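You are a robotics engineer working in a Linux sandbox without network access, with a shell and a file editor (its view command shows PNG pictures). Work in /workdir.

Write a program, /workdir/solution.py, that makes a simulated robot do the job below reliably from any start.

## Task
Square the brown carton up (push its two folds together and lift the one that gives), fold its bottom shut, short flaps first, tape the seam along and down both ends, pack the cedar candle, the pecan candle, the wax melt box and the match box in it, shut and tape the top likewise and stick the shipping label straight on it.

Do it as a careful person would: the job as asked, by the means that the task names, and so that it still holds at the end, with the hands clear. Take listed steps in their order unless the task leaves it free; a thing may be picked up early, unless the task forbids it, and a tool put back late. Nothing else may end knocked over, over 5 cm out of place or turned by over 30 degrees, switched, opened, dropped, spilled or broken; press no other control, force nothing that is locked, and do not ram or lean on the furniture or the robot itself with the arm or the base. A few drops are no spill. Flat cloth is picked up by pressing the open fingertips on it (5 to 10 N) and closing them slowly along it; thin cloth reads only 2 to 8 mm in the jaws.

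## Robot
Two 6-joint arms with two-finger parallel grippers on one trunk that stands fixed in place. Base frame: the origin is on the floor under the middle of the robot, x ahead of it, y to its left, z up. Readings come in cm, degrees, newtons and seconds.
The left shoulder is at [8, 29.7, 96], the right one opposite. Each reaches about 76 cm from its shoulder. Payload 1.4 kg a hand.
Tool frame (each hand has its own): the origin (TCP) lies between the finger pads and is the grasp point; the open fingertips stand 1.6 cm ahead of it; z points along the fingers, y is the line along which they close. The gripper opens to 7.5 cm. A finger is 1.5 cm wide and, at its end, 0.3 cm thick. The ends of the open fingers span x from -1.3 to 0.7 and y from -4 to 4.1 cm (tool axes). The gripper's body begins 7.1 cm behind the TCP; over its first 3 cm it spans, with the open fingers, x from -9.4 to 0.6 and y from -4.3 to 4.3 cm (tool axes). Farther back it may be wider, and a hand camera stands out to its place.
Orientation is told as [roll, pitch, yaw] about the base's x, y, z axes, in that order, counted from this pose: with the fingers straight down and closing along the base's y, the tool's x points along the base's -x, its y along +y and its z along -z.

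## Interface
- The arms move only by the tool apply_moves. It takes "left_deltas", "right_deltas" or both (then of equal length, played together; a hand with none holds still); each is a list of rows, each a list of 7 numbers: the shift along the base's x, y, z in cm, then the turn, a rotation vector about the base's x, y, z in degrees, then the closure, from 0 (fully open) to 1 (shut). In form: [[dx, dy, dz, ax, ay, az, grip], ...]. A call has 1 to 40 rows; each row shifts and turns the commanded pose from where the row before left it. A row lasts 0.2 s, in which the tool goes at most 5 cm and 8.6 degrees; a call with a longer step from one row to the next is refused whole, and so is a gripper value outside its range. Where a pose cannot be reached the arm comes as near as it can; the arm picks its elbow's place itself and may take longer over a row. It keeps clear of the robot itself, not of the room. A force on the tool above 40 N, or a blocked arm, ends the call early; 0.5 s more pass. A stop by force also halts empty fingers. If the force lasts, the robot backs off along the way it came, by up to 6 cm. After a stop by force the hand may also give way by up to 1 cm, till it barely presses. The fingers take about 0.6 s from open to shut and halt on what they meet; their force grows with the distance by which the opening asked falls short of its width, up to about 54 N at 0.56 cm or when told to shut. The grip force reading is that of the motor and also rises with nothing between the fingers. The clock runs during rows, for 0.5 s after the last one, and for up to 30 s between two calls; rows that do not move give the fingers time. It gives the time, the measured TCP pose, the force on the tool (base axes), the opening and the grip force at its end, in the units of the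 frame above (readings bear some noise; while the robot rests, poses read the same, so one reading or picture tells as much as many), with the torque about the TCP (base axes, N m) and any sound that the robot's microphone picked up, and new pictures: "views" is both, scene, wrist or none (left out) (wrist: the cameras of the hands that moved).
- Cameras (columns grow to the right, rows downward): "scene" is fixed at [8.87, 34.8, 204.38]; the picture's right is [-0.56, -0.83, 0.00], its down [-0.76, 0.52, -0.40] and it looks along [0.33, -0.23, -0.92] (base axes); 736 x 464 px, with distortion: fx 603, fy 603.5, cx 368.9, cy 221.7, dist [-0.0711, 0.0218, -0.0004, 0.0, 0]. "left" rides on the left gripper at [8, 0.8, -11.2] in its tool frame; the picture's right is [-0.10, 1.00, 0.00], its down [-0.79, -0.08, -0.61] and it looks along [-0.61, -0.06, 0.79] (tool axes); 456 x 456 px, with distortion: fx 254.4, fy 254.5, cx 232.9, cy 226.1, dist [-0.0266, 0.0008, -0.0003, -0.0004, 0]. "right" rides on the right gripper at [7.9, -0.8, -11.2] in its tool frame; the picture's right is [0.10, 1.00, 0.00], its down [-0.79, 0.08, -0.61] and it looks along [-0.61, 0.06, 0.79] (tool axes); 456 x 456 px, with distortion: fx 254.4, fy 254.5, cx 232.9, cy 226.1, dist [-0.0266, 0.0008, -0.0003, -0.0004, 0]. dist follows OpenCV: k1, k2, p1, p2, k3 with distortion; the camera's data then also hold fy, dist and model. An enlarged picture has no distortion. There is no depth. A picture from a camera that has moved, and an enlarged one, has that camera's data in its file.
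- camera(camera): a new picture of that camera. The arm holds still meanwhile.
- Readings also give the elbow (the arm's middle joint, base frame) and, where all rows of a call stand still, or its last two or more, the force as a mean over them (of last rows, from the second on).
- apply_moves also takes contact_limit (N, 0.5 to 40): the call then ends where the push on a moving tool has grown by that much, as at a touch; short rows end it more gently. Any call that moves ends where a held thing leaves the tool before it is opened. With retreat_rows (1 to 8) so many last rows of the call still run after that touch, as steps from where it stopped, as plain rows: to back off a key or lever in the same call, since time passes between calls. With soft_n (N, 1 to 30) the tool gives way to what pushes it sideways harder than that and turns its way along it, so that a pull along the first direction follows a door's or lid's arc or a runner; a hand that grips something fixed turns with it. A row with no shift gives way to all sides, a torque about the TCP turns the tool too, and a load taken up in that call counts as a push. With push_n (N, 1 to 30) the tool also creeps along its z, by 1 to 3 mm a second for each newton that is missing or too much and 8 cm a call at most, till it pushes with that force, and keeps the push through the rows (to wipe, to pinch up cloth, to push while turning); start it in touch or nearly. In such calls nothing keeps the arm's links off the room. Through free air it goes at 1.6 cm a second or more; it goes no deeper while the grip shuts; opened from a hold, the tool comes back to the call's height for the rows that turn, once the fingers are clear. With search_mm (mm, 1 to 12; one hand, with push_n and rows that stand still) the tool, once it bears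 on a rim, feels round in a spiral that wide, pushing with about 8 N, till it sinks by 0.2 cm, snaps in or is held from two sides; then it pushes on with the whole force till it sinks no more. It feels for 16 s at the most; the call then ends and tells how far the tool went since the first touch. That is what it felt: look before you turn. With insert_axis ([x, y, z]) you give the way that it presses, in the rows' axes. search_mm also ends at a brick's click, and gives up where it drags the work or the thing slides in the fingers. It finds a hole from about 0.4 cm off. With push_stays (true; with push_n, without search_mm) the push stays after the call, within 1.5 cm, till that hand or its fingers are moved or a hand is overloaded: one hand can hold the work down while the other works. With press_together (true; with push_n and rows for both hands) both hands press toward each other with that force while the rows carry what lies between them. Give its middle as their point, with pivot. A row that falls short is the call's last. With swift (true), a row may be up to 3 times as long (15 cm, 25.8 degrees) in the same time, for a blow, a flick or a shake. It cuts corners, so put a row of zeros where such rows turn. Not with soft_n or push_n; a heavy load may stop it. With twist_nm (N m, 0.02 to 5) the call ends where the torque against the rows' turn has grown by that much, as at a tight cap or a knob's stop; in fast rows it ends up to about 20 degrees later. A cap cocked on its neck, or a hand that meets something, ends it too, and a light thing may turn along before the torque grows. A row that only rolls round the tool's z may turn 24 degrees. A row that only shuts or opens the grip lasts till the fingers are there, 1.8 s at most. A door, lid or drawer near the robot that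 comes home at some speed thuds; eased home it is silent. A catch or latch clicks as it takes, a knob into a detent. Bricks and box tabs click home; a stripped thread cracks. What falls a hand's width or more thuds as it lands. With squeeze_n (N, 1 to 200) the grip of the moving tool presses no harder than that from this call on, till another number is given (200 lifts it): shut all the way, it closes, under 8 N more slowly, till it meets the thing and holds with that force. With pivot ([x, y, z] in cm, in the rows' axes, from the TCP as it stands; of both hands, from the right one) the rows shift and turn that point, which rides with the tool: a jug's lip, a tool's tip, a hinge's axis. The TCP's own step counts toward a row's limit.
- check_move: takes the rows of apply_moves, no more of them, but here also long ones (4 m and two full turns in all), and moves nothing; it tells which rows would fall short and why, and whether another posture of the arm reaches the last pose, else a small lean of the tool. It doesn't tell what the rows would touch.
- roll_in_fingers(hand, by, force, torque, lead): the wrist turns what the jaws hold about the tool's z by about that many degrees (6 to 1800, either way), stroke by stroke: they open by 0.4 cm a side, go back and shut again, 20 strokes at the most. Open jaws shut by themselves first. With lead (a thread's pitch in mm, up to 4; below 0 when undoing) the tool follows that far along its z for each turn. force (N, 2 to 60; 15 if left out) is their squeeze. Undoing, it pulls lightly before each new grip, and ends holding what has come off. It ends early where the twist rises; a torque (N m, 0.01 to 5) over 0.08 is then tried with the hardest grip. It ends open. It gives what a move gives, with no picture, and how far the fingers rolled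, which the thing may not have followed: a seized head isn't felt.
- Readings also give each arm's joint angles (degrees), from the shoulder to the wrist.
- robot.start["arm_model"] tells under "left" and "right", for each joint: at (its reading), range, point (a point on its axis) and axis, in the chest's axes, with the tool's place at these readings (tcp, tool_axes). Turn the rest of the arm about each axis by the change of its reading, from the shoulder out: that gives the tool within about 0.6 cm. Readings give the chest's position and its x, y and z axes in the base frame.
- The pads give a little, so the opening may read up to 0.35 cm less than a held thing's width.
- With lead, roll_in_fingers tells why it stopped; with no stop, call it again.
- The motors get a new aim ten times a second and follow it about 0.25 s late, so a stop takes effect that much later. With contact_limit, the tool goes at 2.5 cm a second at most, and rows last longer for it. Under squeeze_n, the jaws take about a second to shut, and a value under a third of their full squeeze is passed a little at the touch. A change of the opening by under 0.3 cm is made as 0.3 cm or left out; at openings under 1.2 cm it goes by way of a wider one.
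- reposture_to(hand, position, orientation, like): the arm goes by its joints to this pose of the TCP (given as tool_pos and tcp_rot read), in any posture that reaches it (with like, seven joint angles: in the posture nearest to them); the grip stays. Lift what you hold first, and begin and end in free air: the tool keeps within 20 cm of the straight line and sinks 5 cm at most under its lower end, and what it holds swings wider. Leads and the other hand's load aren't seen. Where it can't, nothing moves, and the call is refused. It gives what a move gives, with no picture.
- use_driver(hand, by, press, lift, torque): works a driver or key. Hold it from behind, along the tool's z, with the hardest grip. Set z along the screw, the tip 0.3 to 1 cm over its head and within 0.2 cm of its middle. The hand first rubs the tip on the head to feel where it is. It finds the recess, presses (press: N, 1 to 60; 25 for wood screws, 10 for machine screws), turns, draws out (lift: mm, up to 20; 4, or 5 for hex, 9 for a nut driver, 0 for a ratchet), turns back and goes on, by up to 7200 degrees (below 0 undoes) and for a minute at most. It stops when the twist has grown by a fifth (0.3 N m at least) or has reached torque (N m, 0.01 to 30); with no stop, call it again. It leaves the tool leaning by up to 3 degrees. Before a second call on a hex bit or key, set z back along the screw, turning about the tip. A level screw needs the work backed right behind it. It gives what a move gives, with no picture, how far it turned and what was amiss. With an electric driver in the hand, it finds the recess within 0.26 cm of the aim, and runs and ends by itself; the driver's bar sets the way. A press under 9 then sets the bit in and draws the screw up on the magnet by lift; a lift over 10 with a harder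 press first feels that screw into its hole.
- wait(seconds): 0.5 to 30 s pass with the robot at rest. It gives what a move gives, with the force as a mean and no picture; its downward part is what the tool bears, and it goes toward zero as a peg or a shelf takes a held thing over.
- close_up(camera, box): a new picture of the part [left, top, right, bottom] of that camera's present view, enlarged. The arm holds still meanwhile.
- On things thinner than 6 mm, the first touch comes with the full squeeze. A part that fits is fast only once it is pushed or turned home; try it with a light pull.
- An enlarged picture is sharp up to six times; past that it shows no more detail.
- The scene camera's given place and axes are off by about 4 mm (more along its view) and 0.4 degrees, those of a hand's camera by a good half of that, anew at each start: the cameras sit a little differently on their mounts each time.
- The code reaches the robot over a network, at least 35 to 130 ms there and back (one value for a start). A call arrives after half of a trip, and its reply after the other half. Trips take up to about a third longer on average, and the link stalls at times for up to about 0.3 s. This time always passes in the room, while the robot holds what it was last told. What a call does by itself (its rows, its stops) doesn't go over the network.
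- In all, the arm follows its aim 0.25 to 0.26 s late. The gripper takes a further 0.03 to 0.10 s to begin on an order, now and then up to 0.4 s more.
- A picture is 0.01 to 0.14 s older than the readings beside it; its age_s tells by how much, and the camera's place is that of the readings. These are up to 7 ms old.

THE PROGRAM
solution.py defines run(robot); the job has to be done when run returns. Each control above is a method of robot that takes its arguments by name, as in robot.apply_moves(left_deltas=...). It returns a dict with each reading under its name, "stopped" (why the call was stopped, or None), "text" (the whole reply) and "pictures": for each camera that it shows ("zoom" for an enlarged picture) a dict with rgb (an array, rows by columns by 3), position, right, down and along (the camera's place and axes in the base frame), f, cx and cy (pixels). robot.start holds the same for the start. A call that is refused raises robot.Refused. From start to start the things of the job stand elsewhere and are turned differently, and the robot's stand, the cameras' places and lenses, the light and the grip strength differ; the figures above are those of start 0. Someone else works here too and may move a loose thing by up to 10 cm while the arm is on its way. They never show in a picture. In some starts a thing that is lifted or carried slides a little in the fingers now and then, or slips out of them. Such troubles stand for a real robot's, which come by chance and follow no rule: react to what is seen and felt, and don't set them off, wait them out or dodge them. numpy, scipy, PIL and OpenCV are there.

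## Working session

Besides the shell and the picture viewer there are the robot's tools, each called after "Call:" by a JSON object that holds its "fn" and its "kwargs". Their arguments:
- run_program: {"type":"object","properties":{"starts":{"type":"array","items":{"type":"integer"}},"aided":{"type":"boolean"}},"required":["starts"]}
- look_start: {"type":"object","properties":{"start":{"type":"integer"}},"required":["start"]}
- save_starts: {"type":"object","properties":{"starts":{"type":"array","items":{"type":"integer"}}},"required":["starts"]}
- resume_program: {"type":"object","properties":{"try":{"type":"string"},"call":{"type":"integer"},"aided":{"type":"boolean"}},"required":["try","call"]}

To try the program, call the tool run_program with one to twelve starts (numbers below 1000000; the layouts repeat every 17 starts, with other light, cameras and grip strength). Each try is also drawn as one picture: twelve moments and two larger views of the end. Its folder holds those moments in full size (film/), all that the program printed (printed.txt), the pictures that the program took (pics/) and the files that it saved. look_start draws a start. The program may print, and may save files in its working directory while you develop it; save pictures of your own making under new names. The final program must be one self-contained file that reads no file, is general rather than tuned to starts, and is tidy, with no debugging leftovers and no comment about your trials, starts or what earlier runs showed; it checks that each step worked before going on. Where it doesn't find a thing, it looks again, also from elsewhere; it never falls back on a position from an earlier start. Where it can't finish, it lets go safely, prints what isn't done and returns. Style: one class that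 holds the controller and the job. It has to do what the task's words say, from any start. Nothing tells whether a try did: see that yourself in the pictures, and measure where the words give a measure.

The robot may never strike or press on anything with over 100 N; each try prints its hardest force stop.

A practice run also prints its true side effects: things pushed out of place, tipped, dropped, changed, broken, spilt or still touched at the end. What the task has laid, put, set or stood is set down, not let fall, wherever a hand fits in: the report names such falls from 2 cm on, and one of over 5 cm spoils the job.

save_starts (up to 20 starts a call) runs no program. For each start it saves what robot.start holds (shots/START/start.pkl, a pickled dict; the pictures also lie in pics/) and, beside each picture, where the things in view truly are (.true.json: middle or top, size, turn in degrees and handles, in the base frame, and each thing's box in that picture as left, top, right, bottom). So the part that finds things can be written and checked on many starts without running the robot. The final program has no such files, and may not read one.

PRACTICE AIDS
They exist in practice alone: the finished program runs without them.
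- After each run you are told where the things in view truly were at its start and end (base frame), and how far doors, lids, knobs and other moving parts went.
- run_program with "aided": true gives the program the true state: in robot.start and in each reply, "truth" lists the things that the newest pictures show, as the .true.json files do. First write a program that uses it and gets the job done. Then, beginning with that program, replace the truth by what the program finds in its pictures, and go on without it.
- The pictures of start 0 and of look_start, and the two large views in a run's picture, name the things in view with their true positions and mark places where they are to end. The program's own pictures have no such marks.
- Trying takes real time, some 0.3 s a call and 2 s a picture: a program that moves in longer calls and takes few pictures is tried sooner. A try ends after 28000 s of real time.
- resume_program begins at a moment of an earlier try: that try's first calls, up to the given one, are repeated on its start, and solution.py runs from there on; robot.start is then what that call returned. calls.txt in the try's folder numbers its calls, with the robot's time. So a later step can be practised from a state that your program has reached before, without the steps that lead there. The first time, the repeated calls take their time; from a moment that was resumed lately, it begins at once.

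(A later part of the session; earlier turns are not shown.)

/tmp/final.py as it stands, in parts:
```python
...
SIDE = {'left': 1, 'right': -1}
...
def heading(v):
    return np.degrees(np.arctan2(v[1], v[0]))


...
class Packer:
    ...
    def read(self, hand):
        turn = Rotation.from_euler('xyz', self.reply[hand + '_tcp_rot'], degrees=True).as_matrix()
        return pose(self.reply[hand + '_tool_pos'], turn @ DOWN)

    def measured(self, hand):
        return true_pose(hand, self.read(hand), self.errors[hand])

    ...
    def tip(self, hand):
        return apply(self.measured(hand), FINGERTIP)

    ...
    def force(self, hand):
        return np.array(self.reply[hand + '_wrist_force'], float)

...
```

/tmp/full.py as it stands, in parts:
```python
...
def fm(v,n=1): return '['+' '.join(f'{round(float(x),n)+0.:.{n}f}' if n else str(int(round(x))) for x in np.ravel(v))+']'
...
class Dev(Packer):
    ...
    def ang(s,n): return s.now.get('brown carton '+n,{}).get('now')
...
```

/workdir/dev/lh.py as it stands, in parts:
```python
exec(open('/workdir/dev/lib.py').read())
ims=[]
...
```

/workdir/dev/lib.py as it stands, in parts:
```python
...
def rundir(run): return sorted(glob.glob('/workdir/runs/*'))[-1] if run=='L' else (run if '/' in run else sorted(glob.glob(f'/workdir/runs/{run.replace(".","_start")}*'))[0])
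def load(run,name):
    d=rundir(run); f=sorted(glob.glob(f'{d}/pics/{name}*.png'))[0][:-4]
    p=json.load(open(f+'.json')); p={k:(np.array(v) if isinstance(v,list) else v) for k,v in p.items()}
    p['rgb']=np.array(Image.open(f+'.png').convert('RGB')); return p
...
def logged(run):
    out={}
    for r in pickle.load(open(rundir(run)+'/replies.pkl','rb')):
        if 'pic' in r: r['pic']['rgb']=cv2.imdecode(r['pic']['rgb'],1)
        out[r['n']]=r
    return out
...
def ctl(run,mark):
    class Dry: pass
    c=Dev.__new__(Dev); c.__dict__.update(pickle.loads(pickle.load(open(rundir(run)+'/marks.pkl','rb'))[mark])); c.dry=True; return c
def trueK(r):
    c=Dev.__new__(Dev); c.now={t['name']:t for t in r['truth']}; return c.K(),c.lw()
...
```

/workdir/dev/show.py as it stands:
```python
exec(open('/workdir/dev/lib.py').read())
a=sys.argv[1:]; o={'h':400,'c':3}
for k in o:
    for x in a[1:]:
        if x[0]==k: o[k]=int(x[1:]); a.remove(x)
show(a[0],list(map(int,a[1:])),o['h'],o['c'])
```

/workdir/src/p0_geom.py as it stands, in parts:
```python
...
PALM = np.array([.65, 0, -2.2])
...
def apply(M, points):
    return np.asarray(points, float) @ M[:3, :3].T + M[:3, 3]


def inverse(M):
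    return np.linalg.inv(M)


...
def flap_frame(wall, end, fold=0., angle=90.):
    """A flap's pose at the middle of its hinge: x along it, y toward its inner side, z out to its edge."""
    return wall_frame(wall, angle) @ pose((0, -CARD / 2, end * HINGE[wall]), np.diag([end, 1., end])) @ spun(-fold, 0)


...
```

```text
start 182: the program ran to its end; ended at 1605 s after 772 calls; force stops 0; side effects: none; picture: runs/086_start182/film.png
truly, at the start (base frame, cm): brown carton middle [43.2, 10.8, 76.2], turned -79.0 degrees; cedar candle middle [50.2, 31.3, 78.3], turned 163.0 degrees; brown carton inside top [38.8, 10.0, 83.6], turned -79.0 degrees; pecan candle middle [43.7, 41.4, 78.3], turned 163.0 degrees; wax melt box middle [41.5, 33.7, 77.8], turned 163.0 degrees; match box middle [52.5, 39.0, 77.5], turned 163.0 degrees; shipping label middle [47.6, -23.4, 83.5], turned -68.0 degrees; brown carton back bottom flap middle [37.3, -5.0, 77.1], turned to 0.0 degrees (shut 90.0, open 0.0); brown carton front bottom flap middle [34.6, 9.2, 76.2], turned to 0.0 degrees (shut 90.0, open 0.0); brown carton left bottom flap middle [34.4, 12.5, 76.8], turned to 0.0 degrees (shut 90.0, open 0.0); brown carton back wall middle [45.9, -3.4, 77.1], turned to 178.0 degrees (shut 90.0, open 0.0); brown carton left wall middle [42.6, 14.0, 76.8], turned to 2.0 degrees (shut 90.0, open 0.0); brown carton back top flap middle [54.5, -1.7, 77.1], turned to 0.0 degrees (shut 90.0, open 0.0); brown carton front top flap middle [51.8, 12.5, 76.2], turned to 0.0 degrees (shut 90.0, open 0.0); brown carton left top flap middle [50.8, 15.6, 76.8], turned to 0.0 degrees (shut 90.0, open 0.0); label feeder middle [50.0, -22.5, 79.7], turned -68.0 degrees
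truly, at the end (base frame, cm): brown carton middle [49.2, -7.2, 81.2], turned -144.0 degrees; shipping label middle [43.1, 0.7, 86.5], turned -53.0 degrees; order tray middle [47.0, 36.5, 76.6], turned 164.0 degrees; label feeder middle [50.0, -22.5, 79.7], turned -68.0 degrees; brown carton right wall middle [36.1, -7.5, 81.2], turned to 89.1 degrees (shut 90.0, open 0.0); brown carton right top flap middle [39.1, -5.3, 85.9], turned to 89.9 degrees (shut 90.0, open 0.0); red tape gun middle [50.7, 55.4, 78.9], turned 1.0 degrees; brown carton back wall middle [40.4, 4.7, 81.2], turned to 90.9 degrees (shut 90.0, open 0.0); brown carton back top flap middle [42.5, 1.7, 86.3], turned to 90.2 degrees (shut 90.0, open 0.0); brown carton front top flap middle [47.1, -4.2, 86.3], turned to 90.2 degrees (shut 90.0, open 0.0); brown carton right bottom flap middle [39.1, -5.3, 76.5], turned to 89.7 degrees (shut 90.0, open 0.0); brown carton left top flap middle [50.5, 2.8, 85.9], turned to 89.9 degrees (shut 90.0, open 0.0)
truly, parts that move: brown carton back bottom flap turns from 90 (shut) to 0 (open) degrees: 0 at the start, -0.9 to 90.4 on the way, 90 at the end; brown carton front bottom flap turns from 90 (shut) to 0 (open) degrees: 0 at the start, 0 to 90.4 on the way, 90 at the end; brown carton left bottom flap turns from 90 (shut) to 0 (open) degrees: 0 at the start, -0.6 to 172 on the way, 89.7 at the end; brown carton back wall turns from 90 (shut) to 0 (open) degrees: 178 at the start, 45 to 178 on the way, 90.9 at the end; brown carton left wall turns from 90 (shut) to 0 (open) degrees: 2 at the start, 2 to 135 on the way, 89.1 at the end; brown carton back top flap turns from 90 (shut) to 0 (open) degrees: 0 at the start, -1.2 to 90.4 on the way, 90.2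 at the end; brown carton front top flap turns from 90 (shut) to 0 (open) degrees: 0 at the start, -2 to 90.4 on the way, 90.2 at the end; brown carton left top flap turns from 90 (shut) to 0 (open) degrees: 0 at the start, -1.8 to 161.4 on the way, 89.9 at the end
s1=31/59 s2=40/75 s3=80/161 s4=184/394 s5=299/633 s6=401/818 #436:arm can't take that pose from  s7=441/890 s8=483/965 s9=507/1014 s10=598/1220 s11=703/1441 s12=718/1470 s13=745/1517 s14=772/1604 real 2628

start 184: the program ran to its end; ended at 1101 s after 527 calls; force stops 0; side effects: order gun is still touched; picture: runs/086_start184/film.png
truly, at the start (base frame, cm): brown carton middle [37.9, 0.7, 76.2], turned -86.0 degrees; cedar candle middle [30.2, 20.3, 78.3], turned 82.0 degrees; brown carton inside top [33.5, 0.4, 83.6], turned -86.0 degrees; pecan candle middle [39.2, 28.1, 78.3], turned 82.0 degrees; wax melt box middle [31.3, 29.2, 77.8], turned 82.0 degrees; match box middle [38.1, 19.1, 77.5], turned 82.0 degrees; shipping label middle [34.1, -33.3, 83.5], turned -94.0 degrees; order tray middle [34.8, 24.2, 76.6], turned 82.0 degrees; brown carton front bottom flap middle [29.2, 0.1, 76.2], turned to 0.0 degrees (shut 90.0, open 0.0); brown carton back bottom flap middle [30.1, -14.4, 77.1], turned to 0.0 degrees (shut 90.0, open 0.0); brown carton left bottom flap middle [29.4, 3.4, 76.8], turned to 0.0 degrees (shut 90.0, open 0.0); brown carton right bottom flap middle [30.7, -17.6, 76.4], turned to -0.0 degrees (shut 90.0, open 0.0); brown carton back wall middle [38.9, -13.8, 77.1], turned to 178.0 degrees (shut 90.0, open 0.0); brown carton left wall middle [37.7, 3.9, 76.8], turned to 2.0 degrees (shut 90.0, open 0.0); brown carton left top flap middle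 [46.1, 4.4, 76.8], turned to 0.0 degrees (shut 90.0, open 0.0); brown carton front top flap middle [46.7, 1.2, 76.2], turned to 0.0 degrees (shut 90.0, open 0.0)
truly, at the end (base frame, cm): brown carton middle [34.0, 2.2, 88.4], turned -141.0 degrees; brown carton inside top [38.6, -3.6, 92.9], turned -141.0 degrees; shipping label middle [34.1, -33.3, 83.5], turned -94.0 degrees; red tape gun middle [51.0, 5.7, 107.2], turned -136.0 degrees; brown carton left wall middle [46.9, 3.0, 88.4], turned to 88.8 degrees (shut 90.0, open 0.0); brown carton front bottom flap middle [36.3, -0.7, 93.4], turned to 90.4 degrees (shut 90.0, open 0.0); brown carton back bottom flap middle [40.8, -6.7, 93.4], turned to 90.4 degrees (shut 90.0, open 0.0); brown carton back wall middle [43.1, -9.6, 88.4], turned to 91.2 degrees (shut 90.0, open 0.0); brown carton right bottom flap middle [33.1, -8.1, 93.0], turned to 91.0 degrees (shut 90.0, open 0.0); brown carton left top flap middle [46.8, 2.9, 80.0], turned to 1.2 degrees (shut 90.0, open 0.0); leaflet middle [65.2, -7.4, 89.3], turned -90.0 degrees; brown carton right wall middle [30.2, -10.4, 88.4], turned to 88.8 degrees (shut 90.0, open 0.0); brown carton back top flap middle [43.0, -9.6, 79.6], turned to 0.8 degrees (shut 90.0, open 0.0); brown carton right top flap middle [30.2, -10.4, 80.0], turned to -0.0 degrees (shut 90.0, open 0.0); order tray middle [34.8, 24.2, 76.6], turned 82.0 degrees; label feeder middle [36.7, -33.5, 79.7], turned -94.0 degrees
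truly, parts that move: brown carton front bottom flap turns from 90 (shut) to 0 (open) degrees: 0 at the start, 0 to 90.4 on the way, 90.4 at the end; brown carton back bottom flap turns from 90 (shut) to 0 (open) degrees: 0 at the start, -0.6 to 90.4 on the way, 90.4 at the end; brown carton left bottom flap turns from 90 (shut) to 0 (open) degrees: 0 at the start, 0 to 164.7 on the way, 90.9 at the end; brown carton right bottom flap turns from 90 (shut) to 0 (open) degrees: -0 at the start, -0 to 172 on the way, 91 at the end; brown carton back wall turns from 90 (shut) to 0 (open) degrees: 178 at the start, 45 to 178 on the way, 91.2 at the end; brown carton left wall turns from 90 (shut) to 0 (open) degrees: 2 at the start, 2 to 135 on the way, 88.8 at the end; brown carton left top flap turns from 90 (shut) to 0 (open) degrees: 0 at the start, 0 to 3.1 on the way, 1.2 at the end; brown carton front top flap turns from 90 (shut) to 0 (open) degrees: 0 at the start, -2.9 to 8.8 on the way, 0.9 at the end
s1=31/56 s2=42/72 s3=82/152 s4=190/384 [#288 Run the tape does not lie on the seam] [#368 Run the tape does not lie on the seam] [#448 Run the tape does not lie on the seam] [#527 Run the tape does not lie on the seam] real 2054

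start 186: the program ran to its end; ended at 1568 s after 739 calls; force stops 0; side effects: none; picture: runs/086_start186/film.png
truly, at the start (base frame, cm): cedar candle middle [57.5, 44.5, 78.3], turned -90.0 degrees; brown carton inside top [42.0, 17.2, 83.6], turned -90.0 degrees; pecan candle middle [49.7, 35.5, 78.3], turned -90.0 degrees; wax melt box middle [57.7, 35.5, 77.8], turned -90.0 degrees; match box middle [49.5, 44.6, 77.5], turned -90.0 degrees; shipping label middle [50.9, -19.5, 83.5], turned -90.0 degrees; brown carton back bottom flap middle [37.7, 2.7, 77.1], turned to 0.0 degrees (shut 90.0, open 0.0); brown carton back wall middle [46.5, 2.7, 77.1], turned to 178.0 degrees (shut 90.0, open 0.0); brown carton front bottom flap middle [37.7, 17.2, 76.2], turned to 0.0 degrees (shut 90.0, open 0.0); brown carton left bottom flap middle [38.1, 20.5, 76.8], turned to 0.0 degrees (shut 90.0, open 0.0); brown carton left wall middle [46.5, 20.5, 76.8], turned to 2.0 degrees (shut 90.0, open 0.0); brown carton back top flap middle [55.3, 2.7, 77.1], turned to 0.0 degrees (shut 90.0, open 0.0); label feeder middle [53.5, -19.5, 79.7], turned -90.0 degrees; brown carton front top flap middle [55.3, 17.2, 76.2], turned to 0.0 degrees (shut 90.0, open 0.0); brown carton left top flap middle [54.9, 20.5, 76.8], turned to 0.0 degrees (shut 90.0, open 0.0); red tape gun middle [50.0, 58.5, 78.9], turned 0.0 degrees
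truly, at the end (base frame, cm): brown carton middle [49.3, -6.8, 81.2], turned -136.0 degrees; shipping label middle [42.3, 0.4, 86.5], turned -46.0 degrees; brown carton right wall middle [36.5, -8.9, 81.2], turned to 90.3 degrees (shut 90.0, open 0.0); brown carton right top flap middle [39.2, -6.3, 85.9], turned to 90.1 degrees (shut 90.0, open 0.0); order tray middle [53.5, 40.0, 76.6], turned -90.0 degrees; label feeder middle [53.5, -19.5, 79.7], turned -90.0 degrees; red tape gun middle [48.7, 58.0, 78.9], turned 1.0 degrees; brown carton back wall middle [39.0, 3.9, 81.2], turned to 89.7 degrees (shut 90.0, open 0.0); brown carton front top flap middle [46.8, -4.2, 86.3], turned to 90.3 degrees (shut 90.0, open 0.0); brown carton back top flap middle [41.6, 1.3, 86.3], turned to 90.3 degrees (shut 90.0, open 0.0); blunt pencil middle [57.5, -55.1, 76.4], turned -91.0 degrees; brown carton left top flap middle [49.2, 3.4, 85.9], turned to 90.0 degrees (shut 90.0, open 0.0); blunt pencil middle [59.7, -55.1, 76.4], turned -90.0 degrees; brown carton left wall middle [51.8, 6.0, 81.2], turned to 90.3 degrees (shut 90.0, open 0.0)
truly, parts that move: brown carton back bottom flap turns from 90 (shut) to 0 (open) degrees: 0 at the start, -0.6 to 90.5 on the way, 90 at the end; brown carton back wall turns from 90 (shut) to 0 (open) degrees: 178 at the start, 45 to 178 on the way, 89.7 at the end; brown carton front bottom flap turns from 90 (shut) to 0 (open) degrees: 0 at the start, 0 to 90.5 on the way, 90 at the end; brown carton left bottom flap turns from 90 (shut) to 0 (open) degrees: 0 at the start, -0.4 to 165.6 on the way, 89.7 at the end; brown carton left wall turns from 90 (shut) to 0 (open) degrees: 2 at the start, 2 to 135 on the way, 90.3 at the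 end; brown carton back top flap turns from 90 (shut) to 0 (open) degrees: 0 at the start, -1.2 to 90.6 on the way, 90.3 at the end; brown carton front top flap turns from 90 (shut) to 0 (open) degrees: 0 at the start, -2.8 to 90.6 on the way, 90.3 at the end; brown carton left top flap turns from 90 (shut) to 0 (open) degrees: 0 at the start, 0 to 161.4 on the way, 90 at the end
s1=31/56 s2=40/70 s3=68/135 s4=175/375 s5=278/596 s6=367/760 s7=409/836 s8=469/943 s9=494/995 s10=583/1201 s11=670/1399 s12=685/1430 s13=712/1480 s14=739/1567 real 2498
```

```bash
cd /workdir; mkdir -p bak/src_086; cp src/*.py bak/src_086; grep -ac "Could not" /tmp/d*.txt | tr '\n' ' '; awk '/@s9=/,/@e1=/' runs/086_start177/log.txt | cut -c1-200 | head -14; cat src/p5_fold.py; python3 dev/show.py 086.177 505 515 520 528 535 545 h330 c3
```

```text
/tmp/d0.txt:0 /tmp/d1.txt:0 /tmp/d10.txt:0 /tmp/d11.txt:0 /tmp/d12.txt:0 /tmp/d13.txt:0 /tmp/d14.txt:0 /tmp/d15.txt:0 /tmp/d16.txt:0 /tmp/d2.txt:0 /tmp/d3.txt:0 /tmp/d4.txt:0 /tmp/d5.txt:0 /tmp/d6.txt:0 /tmp/d7.txt:0 /tmp/d8.txt:0 /tmp/d9.txt:0 @s9=500 t971 <work on the carton: [45.0 -1.0 81.3]41 2.5> <hold: [0.0 0.0 2.0]0 2.0> <pinch: [32 60 60 40 0 0] > #504 saw q0.87/1  err[1.0 -0.4 0.0]0,0 | fb90 lb90
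<skew: [] 1.7> #514 saw q0.92/1  err[1.0 -0.4 0.0]-0,-0 | K[44.1 -0.8 81.2] x42
<fold left left: [-4 150 5 20 0] 0.6 0.6> #517 saw q0.93/1  err[0.9 -0.4 0.1]-0,-0 | bt5 fb90 K[44.1 -0.9 81.2]
<flap: [30 1] 4.7 5.0> #526 saw q0.96/1  err[0.9 -0.4 0.0]-0,-0 | bb90 K[41.3 -3.9 81.2] x40
<hold: [0.0 0.0 2.0]0 2.0> <pinch: [32 60 60 40 0 0] > #531 saw q0.96/1  err[0.9 -0.4 0.0]-0,-0 | rb90
<skew: [] 2.0> #541 saw q0.95/1  err[1.0 -0.4 0.0]-0,-0 | K[43.8 -0.8 81.2] x42
<fold left left: [-4 150 5 20 0] 0.6 0.6> #544 saw q0.96/1  err[1.0 -0.5 0.1]-0,-0 | bt5
<flap: [30 1] 4.6 4.9> #553 saw q0.95/1  err[0.9 -0.4 0.0]-0,-0 | bb90 K[41.2 -3.6 81.2] x41
<hold: [0.0 0.0 2.0]0 2.0> <pinch: [32 60 60 40 0 0] > #558 saw q0.97/1  err[1.0 -0.4 0.0]-0,-0 | rb90
<skew: [] 3.7> #568 saw q0.95/1  err[1.0 -0.4 0.1]-0,-1 | K[43.7 -0.8 81.2] x40
<fold left left: [-4 150 5 20 0] 0.6 0.6> #571 saw q0.94/1  err[0.9 -0.4 0.1]-0,-0 | bt5 fb90
<flap: [30 1] 4.7 5.0> #580 saw q0.95/1  err[0.9 -0.4 0.0]-0,-0 | bb90 K[40.7 -3.8 81.2] x38
<hold: [0.0 0.0 2.0]0 2.0> <pinch: [32 60 60 40 0 0] > #585 saw q0.96/1  err[0.9 -0.4 0.0]-0,-0 | rb90
<skew: [] 3.3> #595 saw q0.94/1  err[1.0 -0.4 0.0]-0,-0 | K[43.8 -0.7 81.2] x40

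    # ---- folding the flaps

    def folding_styles(self, flap, angles):
        """For each hand: how much room it has to take this flap through these angles, and in which style."""
        (wall, end), K = flap, self.carton
        half, name = WALLS[wall] / 2 - 2, f'carton {wall} {end}'
        styles = np.array(list(itertools.product(np.linspace(-half, half, 7), range(0, 360, 10), (0, 5, 10), (5, 12, 20), (-20, 0, 20))))
        styles = styles[np.abs(cos(styles[:, 1])) > .45]
        paths = np.stack([palm_pose(K, end, wall, styles, angle) for angle in (angles[0], *angles)], 1)
        paths[:, 0, 2, 3] += 3
        touched = [carton_plates(K, {flap: angle})[name] for angle in (angles[0], *angles)]
        cost = np.abs(styles - (0, 0, 3, 8, 0)) @ (.04, 0, .03, .02, .01) + .6 * sin(styles[:, 1]) ** 2
        scores = {hand: np.minimum(self.rooms(hand, paths, 0, [name], touched, 6)[0], 1.2) - cost for hand in SIDE}
        return {hand: (score.max(), styles[score.argmax()]) for hand, score in scores.items()}

    def fold(self, flap):
        """Lays the fingers flat on a flap's edge and strokes it over, pressing so that the carton stays in place."""
        wall, end = flap
        angles = np.linspace(self.folds.get(flap, 0), 84, 6)
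        palm = lambda angle: palm_pose(self.carton, end, wall, style, angle)
        for _ in self.till_still():
            found = self.folding_styles(flap, angles)
            hand = max(SIDE, key=lambda hand: found[hand][0])
            room, style = found[hand]
            self.log_(f'fold {wall} {hand}', style, [found[hand][0] for hand in SIDE])
            if room < -2:
                raise RuntimeError(f'no room to fold the {wall} flap')
            self.park(OTHER[hand], self.carton[:3, 3])
            self.travel(hand, shifted(palm(angles[0]), 3 * Z), gap=0)
        inward = (self.carton @ flap_frame(wall, end))[:3, 1]
        self.move(hand, shifted(palm(angles[0]), 1.3 * Z), step=1)
        offset = self.lag(hand) * (.7, .7, 0)
        for angle in angles:
            push = WALLS[wall] / LENGTH * np.interp(angle, [0, 20, 60], [13, 14, 9])
            slant = np.interp(angle, [0, 20, 45, 85], [5, 15, 15, 0])
            at = shifted(palm(angle), offset)
            self.move(hand, loaded(hand, at, push * (inward * sin(slant) - Z * cos(slant)), apply(at, PALM)), step=.6, turn=3)
            self.note_(int(angle), hs=[hand])
        self.move(hand, palm(70), palm(55), shifted(palm(40), 2 * Z), step=1.2)
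        self.place_carton(self.carton, {flap: 46})
        self.carton_moved(flaps=[flap], doubt=3)

    def crease(self, flap):
        """Pinches a half-folded flap against the inside of its wall, so that it springs back no farther than level."""
        styles = np.array(list(itertools.product(range(-4, 5), range(-35, 36, 7), (-45, -35, -25, -12, 0, 12, 25), (0, 180))))
        for _ in self.till_still():
            paths = [creasing_path(self.carton, flap, style) for style in styles]
            scores = {hand: np.minimum(self.rooms(hand, paths, 4, ('carton left', 'carton right'))[0], 2)
                      - np.abs(styles) @ (.03, .015, .007, 0) for hand in SIDE}
            hand = max(SIDE, key=lambda hand: scores[hand].max() + .3 * (hand == flap[0]))
            if scores[hand].max() < -2:
                raise RuntimeError(f'no room to crease the {flap[0]} flap')
            above, near, *down, pinched = paths[scores[hand].argmax()]
            self.log_(f'crease {hand}', styles[scores[hand].argmax()], [scores[hand].max() for hand in SIDE])
            self.park(OTHER[hand], self.carton[:3, 3])
            self.travel(hand, above, gap=6)
        self.move(hand, near, step=1.5)
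        lag = self.lag(hand)
        for part in down[1:-1], down[-1:]:
            self.move(hand, *(loaded(hand, shifted(M, lag), -5 * Z) for M in part), step=.8)
            # Fingers that sink past the flap's edge would catch behind it.
            lag[2] += np.clip(apply(part[-1], FINGERTIP)[2] - self.tip(hand)[2] - .3, 0, 1.5)
        self.note_('astride', hs=[hand])
        creased = self.tip(hand)[2] < apply(pinched, FINGERTIP)[2] + 2
        if creased:
            any(self.move(hand, loaded(hand, shifted(pinched, lag), -5 * Z), gap=0, step=.3, hold=5, squeeze_n=25) for _ in range(3))
            self.note_('pinched', hs=[hand])
            creased = .55 < self.gap(hand) < 2.2
        self.move(hand, shifted(down[-1], lag), gap=6, step=.4)
        self.move(hand, *down[-2::-1], above, step=1.5)
        if creased:
            self.place_carton(self.carton, {flap: 90})
        else:
            self.park(hand, self.carton[:3, 3])
        self.carton_moved(flaps=[flap] * (not creased), doubt=3)

    def fold_shut(self, end):
        """Stands the carton with this end up, and folds that end's flaps in, the short ones first."""
        place, flaps = self.work_place(end), [(wall, end) for wall in (*SIDE, *LONG_WALLS)]
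        tries = dict.fromkeys(flaps, 0)
        enough = lambda flap: 35 if flap[0] in LONG_WALLS else np.interp(tries[flap], [2, 4], [80, 52])
        while flap := next((flap for flap in flaps if self.folds.get(flap, 0) <= enough(flap)), None):
            if tries[flap] == 5:
                raise RuntimeError(f'the {flap[0]} flap does not stay folded')
            self.stand_carton(place, 6 if flap[0] != 'left' and tries[flap] < 2 else 2.5 + min(tries[flap], 1))
            tries[flap] += 1
            (self.fold if self.folds.get(flap, 0) <= 35 else self.crease)(flap)
            if flap[0] in LONG_WALLS and self.folds[flap] <= enough(flap):
                self.clear_hands()
                for short in flaps[:2]:
                    self.carton_moved(flaps=[short])
```

View /workdir/dev/o.png

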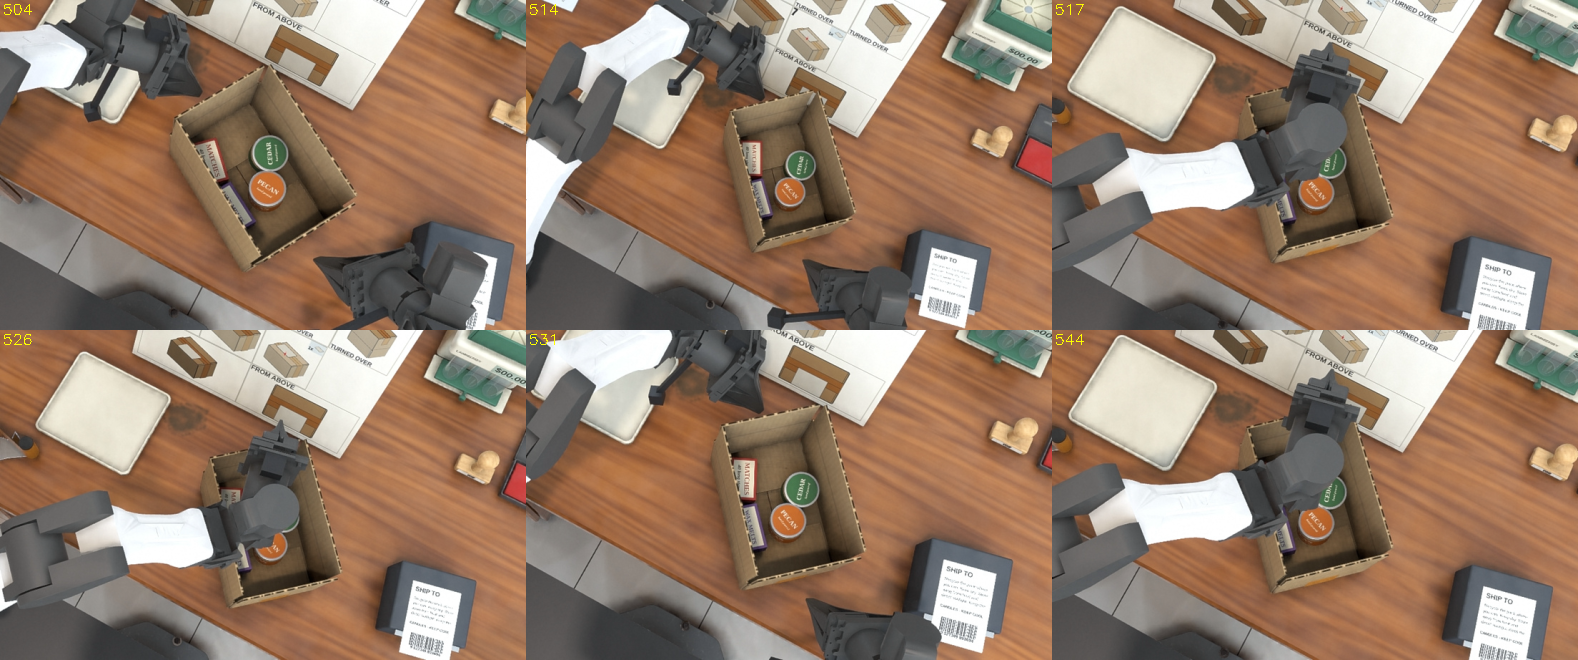

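```bash
cd /workdir; grep -n "def palm_pose" -B1 -A16 src/p0_geom.py | cut -c1-190; grep -n "^PALM" src/p0*.py; cat > dev/fo.py <<'E'
exec(open('/workdir/dev/lib.py').read())
for run in sys.argv[1:]:
    run,_,which=run.partition(':'); which=which or 's9'
    log=open(rundir(run)+'/log.txt').read().replace('\n',' '); log=log[log.index('@'+which+'='):]
    m=re.search(r'<fold left (\w+): ([^>]*)> #(\d+)',log); h,n=m.group(1),int(m.group(3)); L=logged(run); c=ctl(run,which)
    K=L[n]['st']['K']; e=round(K[2,2]); F=K@flap_frame('left',e); print(run,m.group(2),re.search(r'err\S+ \S+ \S+',log[m.end():]).group(),'true edge z',[t['pivot'][2] for t in L[n]['truth'] if 'left top flap' in t['name']],round(F[2,3],1))
    for k in range(n+1,n+8):
        c.reply=L[k]; M=inverse(F)@c.measured(h); print('  ',fm(apply(M,PALM)),f'{np.degrees(np.arcsin(M[2,2])):.0f}',fm(F[:3,:3].T@c.force(h),0),end='')
    print()
E
OMP_NUM_THREADS=1 python3 dev/fo.py 086.177 086.177:e1 086.170 086.171 086.176 086.186 086.177:s3
```

```text
475-
476:def palm_pose(K, end, wall, style, angle):
477-    """The pose of a hand whose fingers lie with their flat side on a flap's edge.
478-
479-    Style: the place along the flap, the fingers' heading off the inward one, their dip at first and at last, the roll.
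480-    """
481-    along, across, first, last, roll = np.moveaxis(np.asarray(style, float), -1, 0)
482-    dip = first + (last - first) * np.clip((angle - 40) / 45, 0, 1)
483-    R = Rotation.from_euler('ZXZ', np.stack([across, -90 - dip, 90 + roll], -1), degrees=True).as_matrix()
484-    edge = apply(flap_frame(wall, end, angle), np.stack(np.broadcast_arrays(along, -CARD / 2, FLAP), -1))
485-    M = np.zeros(R.shape[:-2] + (4, 4))
486-    M[..., :3, :3], M[..., :3, 3], M[..., 3, 3] = R, apply(inverse(flap_frame(wall, end)), edge) - R @ PALM, 1
487-    return K @ flap_frame(wall, end) @ M
488-
489-
490-def creasing_path(K, flap, style):
491-    """The poses of a hand that goes astride a wall. Style: the place along the wall, the lean along it and at first across it, the roll."""
492-    along, lean, across, roll = style
src/p0_geom.py:28:PALM = np.array([.65, 0, -2.2])
086.177 [-4 150 5 20 0] 0.6 0.6 err[0.9 -0.4 0.1]-0,-0 true edge z [85.9] 86.0
   [-3.6 -0.5 9.3] -4 [0 -1 1]   [-3.2 -0.3 7.3] -5 [3 -1 10]   [-3.2 1.1 7.3] -4 [-1 -4 9]   [-3.6 3.0 7.3] -3 [0 -4 11]   [-3.8 4.0 7.3] -4 [1 -5 10]   [-3.7 4.0 7.3] -8 [2 -7 13]   [-3.9 4.0 7.2] -11 [7 -4 19]
086.177 [-4 150 5 20 0] 0.6 0.6 err[1.0 -0.4 0.0]-0,-0 true edge z [85.9] 86.0
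   [-3.7 -0.1 9.0] -5 [-1 0 0]   [-3.3 0.0 7.3] -5 [3 -1 9]   [-3.3 1.3 7.3] -4 [-2 -4 9]   [-3.5 3.2 7.3] -4 [2 -4 11]   [-3.7 3.9 7.3] -5 [1 -5 12]   [-3.8 4.1 7.3] -8 [4 -6 13]   [-3.9 4.1 7.2] -11 [7 -5 18]
086.170 [-4 150 5 20 0] 0.6 0.6 err[-0.2 0.1 0.1]-0,0 true edge z [85.9] 86.0
   [-3.7 -0.5 9.4] -5 [1 1 1]   [-3.0 -0.1 7.1] -6 [2 0 9]   [-3.1 1.9 6.9] -5 [1 -3 8]   [-3.2 4.7 5.4] -6 [3 1 7]   [-3.1 6.3 3.5] -10 [-1 0 4]   [-3.1 7.0 2.0] -15 [1 -2 4]   [-2.8 7.4 0.3] -21 [2 0 5]
086.171 [-4 150 5 20 0] 0.6 0.6 err[0.6 0.2 0.1]0,-0 true edge z [85.9] 86.0
   [-3.8 0.1 9.3] -4 [-1 0 0]   [-3.3 0.2 7.3] -5 [1 0 9]   [-3.5 1.8 7.2] -5 [0 -2 10]   [-3.5 4.0 6.5] -4 [1 0 8]   [-3.4 6.3 4.4] -9 [2 2 5]   [-3.2 7.2 2.0] -15 [0 -1 3]   [-2.3 7.9 -1.0] -22 [2 1 4]
086.176 [-4 150 5 20 0] 0.6 0.6 err[0.1 -0.1 0.1]-0,-0 true edge z [85.9] 86.0
   [-4.0 -0.1 9.7] -4 [0 0 1]   [-3.1 0.2 7.2] -6 [3 0 9]   [-3.3 1.7 7.1] -5 [0 -1 9]   [-3.4 4.1 6.3] -5 [1 0 8]   [-3.3 6.2 4.4] -9 [0 0 5]   [-3.2 7.2 2.1] -15 [1 0 4]   [-2.3 7.6 -0.2] -21 [2 1 5]
086.186 [-4 150 5 20 0] 0.6 0.6 err[-0.1 -0.2 0.1]0,1 true edge z [85.9] 86.0
   [-3.6 -0.5 9.8] -5 [0 -1 0]   [-3.0 0.1 7.3] -6 [2 -1 8]   [-3.0 1.9 7.0] -6 [1 -2 9]   [-2.9 4.4 5.9] -7 [2 -1 7]   [-2.9 6.4 3.8] -10 [0 -1 3]   [-2.8 7.0 2.2] -15 [1 -1 4]   [-2.7 7.4 0.9] -20 [3 -1 5]
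086.177 [-4 150 5 20 0] 0.6 0.6 err[0.9 -0.3 0.1]-0,0 true edge z [83.7] 93.1
   [-3.5 -0.1 9.4] -4 [0 1 1]   [-3.3 0.2 7.4] -5 [2 0 7]   [-3.5 2.1 7.2] -5 [0 -2 8]   [-3.5 4.5 6.2] -5 [0 -1 8]   [-3.3 6.7 3.5] -10 [2 1 4]   [-3.1 7.1 2.0] -15 [5 1 4]   [-2.6 7.9 -0.7] -22 [2 2 2]
```

```bash
cd /workdir; awk '/@s5=/,/@s7=/' runs/086_start177/log.txt | cut -c1-170 | sed 's/ err[^ ]* [^ ]* [^ ]*//'; python3 - <<'E'
exec(open('dev/lib.py').read())
for d in sorted(glob.glob('runs/08[56]*')):
    R=pickle.load(open(d+'/replies.pkl','rb')); log=open(d+'/log.txt').read(); m=re.search(r'@s9=(\d+)',log)
    if not m: continue
    v={}
    for r in R[:int(m.group(1))]:
        for t in r.get('truth',[]):
            if 'top flap' in t['name']: v[t['name'].split()[2][0]]=round(t['now'],1)
    print(d[-3:],*v.items(),sep='',end=' ') if max(map(abs,v.values()))>1.5 else 0
E
```

```text
@s5=275 t580 <work on the carton: [45.0 -4.0 81.3]41 2.4> <pack the carton: [45.0 -3.0 81.3]50 1.7> <hold: [0.0 4.0 2.1]-1 2.0> <pinch: [40 45 45 40 15 15] > #279 saw q0.
<skew: [] -0.7> #289 saw q0.74/1  | bt5 K[41.4 -2.2 83.6]
<hold: [0.0 -2.8 3.0]-1 2.0> <pinch: [32 45 45 32 15 15] > #294 saw q0.75/1  | fb90
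<skew: [] 1.8> #304 saw q0.89/1  | K[45.9 -0.3 81.2] x48
<hold: [0.0 0.0 2.0]0 2.0> <pinch: [32 45 45 40 15 15] > #308 saw q0.90/1  | K[47.0 2.3 81.2] x56
<hold: [0.0 0.0 2.0]0 2.0> <pinch: [40 45 45 40 15 15] > #312 saw q0.92/1  | K[47.2 5.4 81.2] x60
<hold: [0.0 0.0 2.0]0 2.0> <pinch: [40 45 45 40 15 15] > #316 saw q0.90/1  | bb90 K[47.3 7.8 81.2] x59
<hold: [0.0 0.0 2.0]0 2.0> <pinch: [40 45 45 40 15 15] > #320 saw q0.90/1  | 
<skew: [] 1.5> #330 saw q0.95/1  | bt5 K[43.8 -2.7 81.2] x50
<slid: [0.2 0.1 1.1]0 8.2> #343 saw q0.83/2  | bb90
#355 saw q0.82/2  | fb90
#356 mat[4.5 0.5]3=[4.1 0.3 -3.4]t0
#359 saw q0.87/2  | 
#374 saw q0.89/2  | K[43.0 -2.0 81.2] x55
#375 mat[5.4 2.2]-9=[4.9 2.1 -3.4]t0
#378 saw q0.85/2  | 
#393 saw q0.82/2  | K[42.0 -1.4 81.2] x61
#394 mat[5.6 2.9]-12=[5.1 2.9 -3.4]t0

@s6=394 t771 <slid: [0.4 0.1 1.4]0 8.6> #405 saw q0.71/2  | rb90
#417 saw q0.62/2  | bb90
#418 mat[5.1 2.8]-12=[5.2 2.9 -3.4]t0 wax[-2.6 0.1]0=[-2.7 0.2 -3.1]t5
#421 saw q0.69/2  | 
#435 saw q0.80/2  | K[41.6 -1.2 81.2] x59
#436 mat[5.2 2.8]-12=[5.2 2.8 -3.4]t0 wax[-2.2 4.4]0=[-2.4 4.5 -3.2]t5

@s7=436 t847 <slid: [0.1 0.1 1.9]0 8.1> #448 saw q0.69/2  | lb90
157('b', 1.0)('f', -0.8)('l', 3.1)('r', 0.4) 174('b', 0.6)('l', 1.6)('f', -1.2)('r', -0.1) 177('l', 1.1)('f', -1.5)('b', 5.0)('r', -1.5) 
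```

```bash
cd /workdir; python3 dev/show.py 086.177 279 289 304 308 312 320 h330 c3; cat dev/flip.py | head -20
```

```text
import sys
exec(open('/workdir/dev/lib.py').read())
r,a,b=sys.argv[1],int(sys.argv[2]),int(sys.argv[3])
L=logged(r); c=ctl(r,'s2')
for n in range(a,b+1):
    x=L.get(n)
    if not x or 'left_tool_pos' not in x: continue
    c.reply=x
    try: K,w=trueK(x)
    except Exception as e: print(n,'no truth'); continue
    Ki=inverse(K); out=[]
    for h in SIDE:
        W=K@wall_frame(h,w); out.append(f"{h[0]} {fm(apply(Ki,c.tip(h)))} w{fm(apply(inverse(W),c.tip(h)))} F{fm(c.force(h),0)}")
    print(n,f"w{w:.0f} K{fm(K[:3,3])} yaw{heading(K[:,0]):.0f} tilt{np.degrees(np.arcsin(K[2,0])):.0f} tumble{heading((K[2,2],K[2,1])):.0f} low{plate_corners(carton_plates(K,None,w))[:,2].min()-76:.1f} |",' | '.join(out))
```

View /workdir/dev/o.png

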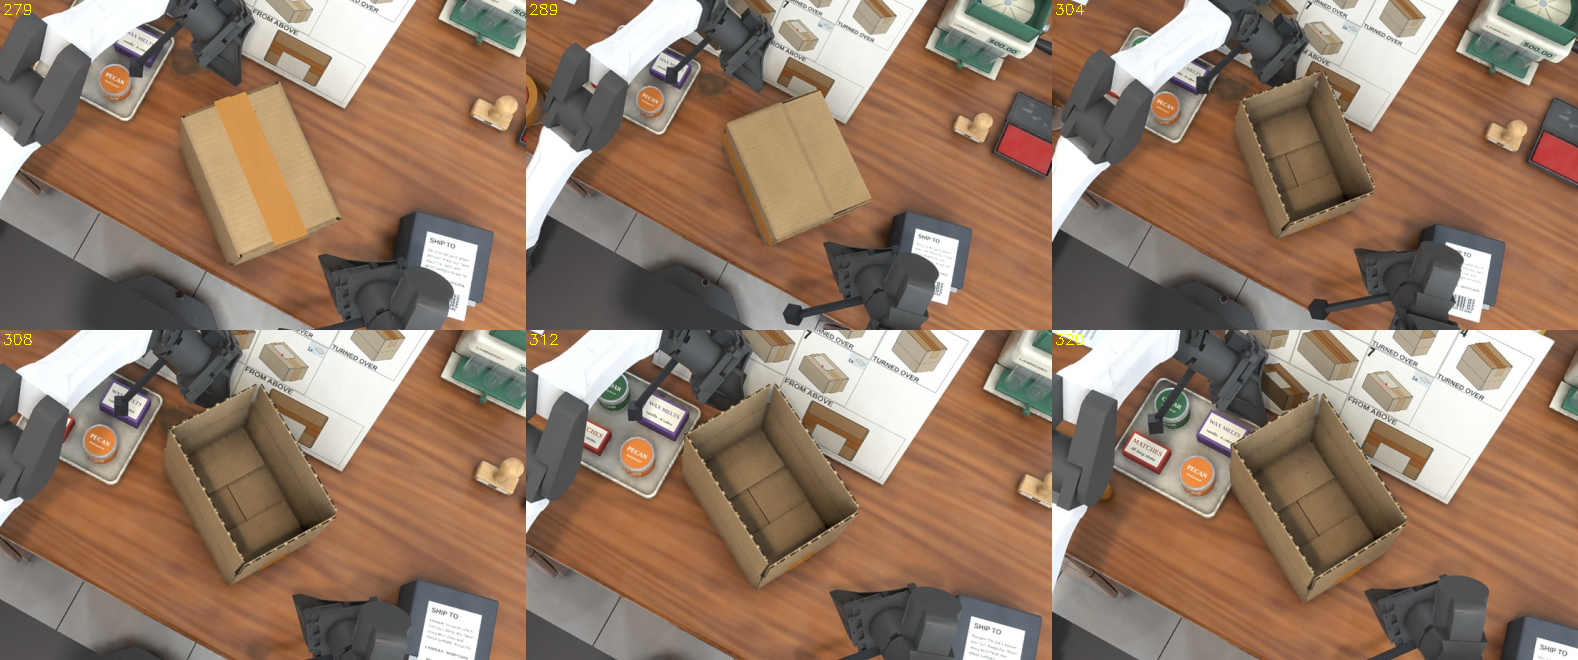

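```bash
cd /workdir; python3 - <<'E'
exec(open('dev/lib.py').read())
L=logged('086.177'); c=ctl('086.177','s5')
for n in [*range(281,290),*range(303,321)]:
    x=L[n]
    if 'left_tool_pos' not in x: continue
    c.reply=x; c.now={t['name']:t for t in x['truth']}; K,w=trueK(x); Ki=inverse(K)
    print(n,f"t{x['t']:.0f} K{fm(K[:3,3])} y{heading(K[:,0]):.0f} tum{heading((K[2,2],K[2,1])):.0f} bt{c.ang('back top flap')} ft{c.ang('front top flap')}",*[f"{h[0]}{fm(apply(Ki,c.tip(h)))} F{fm(c.force(h),0)}" for h in SIDE], fm(c.tip('right')))
E
```

```text
281 t597 K[39.6 -1.6 88.4] y50 tum-180 bt5.2 ftNone l[12.3 5.1 1.7] F[5 -1 0] r[-11.6 5.7 1.9] F[-2 -1 0] [36.5 -14.2 86.5]
282 t600 K[39.5 -1.7 88.4] y50 tum-180 bt5.2 ftNone l[11.3 5.1 1.8] F[7 5 0] r[-10.4 5.5 2.0] F[-4 -6 0] [36.9 -13.2 86.4]
283 t602 K[40.4 -1.8 91.2] y49 tum148 bt5.2 ftNone l[11.2 4.9 2.3] F[1 6 -1] r[-10.5 5.2 2.8] F[-4 -4 -1] [38.0 -13.6 90.9]
284 t603 K[41.8 -2.5 89.0] y49 tum104 bt5.2 ftNone l[11.1 5.1 3.1] F[-2 4 -2] r[-10.5 4.7 3.6] F[-4 -4 -2] [38.3 -13.5 92.2]
285 t605 K[43.2 -3.6 86.9] y49 tum74 bt5.2 ftNone l[11.1 4.6 3.6] F[5 5 -1] r[-10.4 4.0 3.5] F[-4 -5 1] [38.1 -13.0 91.8]
286 t607 K[41.8 -2.2 83.6] y49 tum90 bt5.2 ftNone l[11.2 4.7 3.7] F[7 5 1] r[-10.4 4.5 3.6] F[-4 -6 2] [37.8 -12.5 88.1]
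287 t608 K[41.9 -2.1 83.6] y49 tum90 bt5.2 ftNone l[11.2 4.6 3.7] F[7 4 1] r[-10.4 4.4 3.6] F[-6 -7 3] [37.9 -12.4 88.1]
288 t611 K[41.4 -2.2 83.6] y50 tum90 bt5.2 ftNone l[15.3 4.4 3.7] F[-5 0 -1] r[-13.7 4.6 3.8] F[2 0 0] [35.6 -15.2 88.2]
303 t633 K[45.9 -0.3 81.2] y48 tum-0 btNone ft0.4 l[11.8 -3.9 3.8] F[-4 0 0] r[-17.1 -4.5 3.0] F[1 1 -1] [37.9 -16.1 84.3]
305 t635 K[47.0 2.2 81.2] y56 tum-0 bt5.0 ft0.4 l[11.6 -4.0 3.8] F[-8 0 0] r[-20.3 -2.7 3.1] F[1 1 -1] [37.9 -16.1 84.3]
306 t636 K[47.0 2.3 81.2] y56 tum-0 bt5.0 ft0.4 l[11.6 -4.0 3.8] F[4 0 3] r[-20.3 -2.8 3.1] F[1 0 0] [37.9 -16.1 84.3]
307 t637 K[47.0 2.3 81.2] y56 tum-0 btNone ft0.4 l[11.6 -4.0 3.7] F[4 0 2] r[-16.5 -0.2 2.4] F[0 -1 1] [37.9 -11.5 83.7]
309 t639 K[47.3 5.0 81.2] y61 tum-0 btNone ft0.4 l[11.6 -4.1 3.7] F[-3 -2 2] r[-19.0 0.0 2.4] F[0 -1 1] [37.9 -11.5 83.7]
310 t640 K[47.2 5.4 81.2] y60 tum-0 btNone ft0.4 l[11.6 -4.0 3.7] F[-4 -1 0] r[-19.3 -0.5 2.4] F[0 -1 1] [37.9 -11.5 83.7]
311 t641 K[47.2 5.4 81.2] y60 tum0 btNone ft0.4 l[11.7 -4.0 3.7] F[-4 -1 1] r[-16.9 -1.9 2.2] F[-2 0 0] [40.3 -10.2 83.5]
313 t644 K[47.3 7.8 81.2] y59 tum-0 btNone ft0.4 l[12.8 -2.9 2.9] F[-7 -1 0] r[-19.0 -3.1 2.2] F[-2 0 0] [40.3 -10.2 83.5]
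314 t644 K[47.3 7.8 81.2] y59 tum0 btNone ftNone l[12.3 -2.4 1.5] F[5 1 -1] r[-19.0 -3.1 2.3] F[-2 -1 1] [40.3 -10.2 83.5]
315 t646 K[47.3 7.8 81.2] y59 tum0 btNone ftNone l[12.3 -2.4 1.4] F[5 1 -2] r[-16.2 -3.0 2.3] F[-1 -2 1] [41.6 -7.7 83.6]
317 t648 K[47.3 7.8 81.2] y59 tum0 btNone ftNone l[14.7 -1.3 2.7] F[-8 -2 0] r[-16.2 -3.0 2.3] F[-3 -1 1] [41.6 -7.7 83.6]
318 t648 K[47.3 7.8 81.2] y59 tum0 btNone ftNone l[14.7 -1.4 2.6] F[-4 -2 0] r[-16.2 -3.0 2.3] F[-1 0 0] [41.6 -7.7 83.6]
319 t650 K[47.3 7.8 81.2] y59 tum0 btNone ftNone l[14.7 -1.4 2.6] F[-4 -2 1] r[-14.2 -1.2 2.1] F[-1 -2 1] [41.1 -5.0 83.4]
```

```bash
cd /workdir; ls runs/086_start177/film | tr '\n' ' '; awk '/@s4=/,/@s5=/' runs/086_start177/log.txt | tr '\n' ' ' | sed 's/ err[^ ]* [^ ]* [^ ]*//g; s/NOTE heard//g; s/  */ /g' | cut -c1-1300; echo; cat dev/strips2.py | head -30
```

```text
00_0s.png 01_52s.png 02_118s.png 03_197s.png 04_314s.png 05_494s.png 06_751s.png 07_934s.png 08_1158s.png 09_1428s.png 10_1953s.png 11_2199s.png @s4=173 t367 <work on the carton: [43.0 -1.0 88.4]36 2.8> <lay the gun down: [28.0 51.7 78.9]-43 2.0> <gun: [44.9 45.8 78.9]0 8.5> <grip: [0 -4 0] 7.0> <gun: [27.3 51.3 78.9]-44 11.1> <hold: [4] 4.0> #197 saw q0.85/1 fb47 bb50 | <hold: [4] 4.0> #202 saw q0.95/1 | bb90 bt5 fb90 lb90 rb90 K[41.4 -2.0 88.4] <grip: [0 5 0] 8.4> #206 rip #207 rip #208 rip, rip <: [] 0.5 0.2> #213 rip #214 rip #216 snap #223 saw q0.90/1 | <tape: [] 1.0> <hold: [44] 2.4> #227 saw q0.89/1 | bt5 <hold: [44] 2.4> #231 saw q0.87/1 | <grip: [0 0 -1] 8.7> #236 rip #237 rip #238 rip #241 rip #242 rip #244 rip #246 rip, rip, rip #247 rip #248 rip #249 rip <: [] 0.5 0.0> #254 rip #255 rip #257 snap #264 saw q0.87/1 | K[39.6 -1.6 88.4] x50 <tape: [] 1.0> <wall: [] 1.0> <grip: [1 -2 0] 9.0> @s5=275 t580 <work on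 the carton: [45.0 -4.0 81.3]41 2.4> <pack the carton: [45.0 -3.0 81.3]50 1.7> <hold: [0.0 4.0 2.1]-1 2.0> <pinch: [40 45 45 40 15 15] > #279 saw q0.87/1 | rb90 

exec(open('/workdir/dev/lib.py').read())
d=rundir(sys.argv[1]); a,b=int(sys.argv[2]),int(sys.argv[3])
c=ctl(d,'s2'); R=pickle.load(open(d+'/replies.pkl','rb')); st=None; o=[]
for i,r in enumerate(R):
    if 'st' in r: st=r['st']; continue
    if not a<=r['n']<=b or st is None or st['K'] is None or 'left_tool_pos' not in r or not 1.5<r['left_finger_gap']<2.6: continue
    nx=next((x for x in R[i:] if 'st' in x),None)
    c.grip=nx['st']['grip']; c.reply=r; S=seam_frame(st['K'],np.sign(st['K'][2,2])); p=c.roller_at(S); T=inverse(S)@c.measured('left')@inverse(c.grip)
    if abs(p[1])<2.5 and p[2]<3 and abs(p[0])<19: o.append(f"{r['n']} {fm(p)[1:-1]} l{np.degrees(np.arctan2(T[0,0],-T[2,0])):.0f} F{fm((S[:3,:3].T@c.force('left'))[::2],0)[1:-1]} {''.join(w[0] for w in r.get('heard','').replace('snap','S').split())}|")
print(*o)
```

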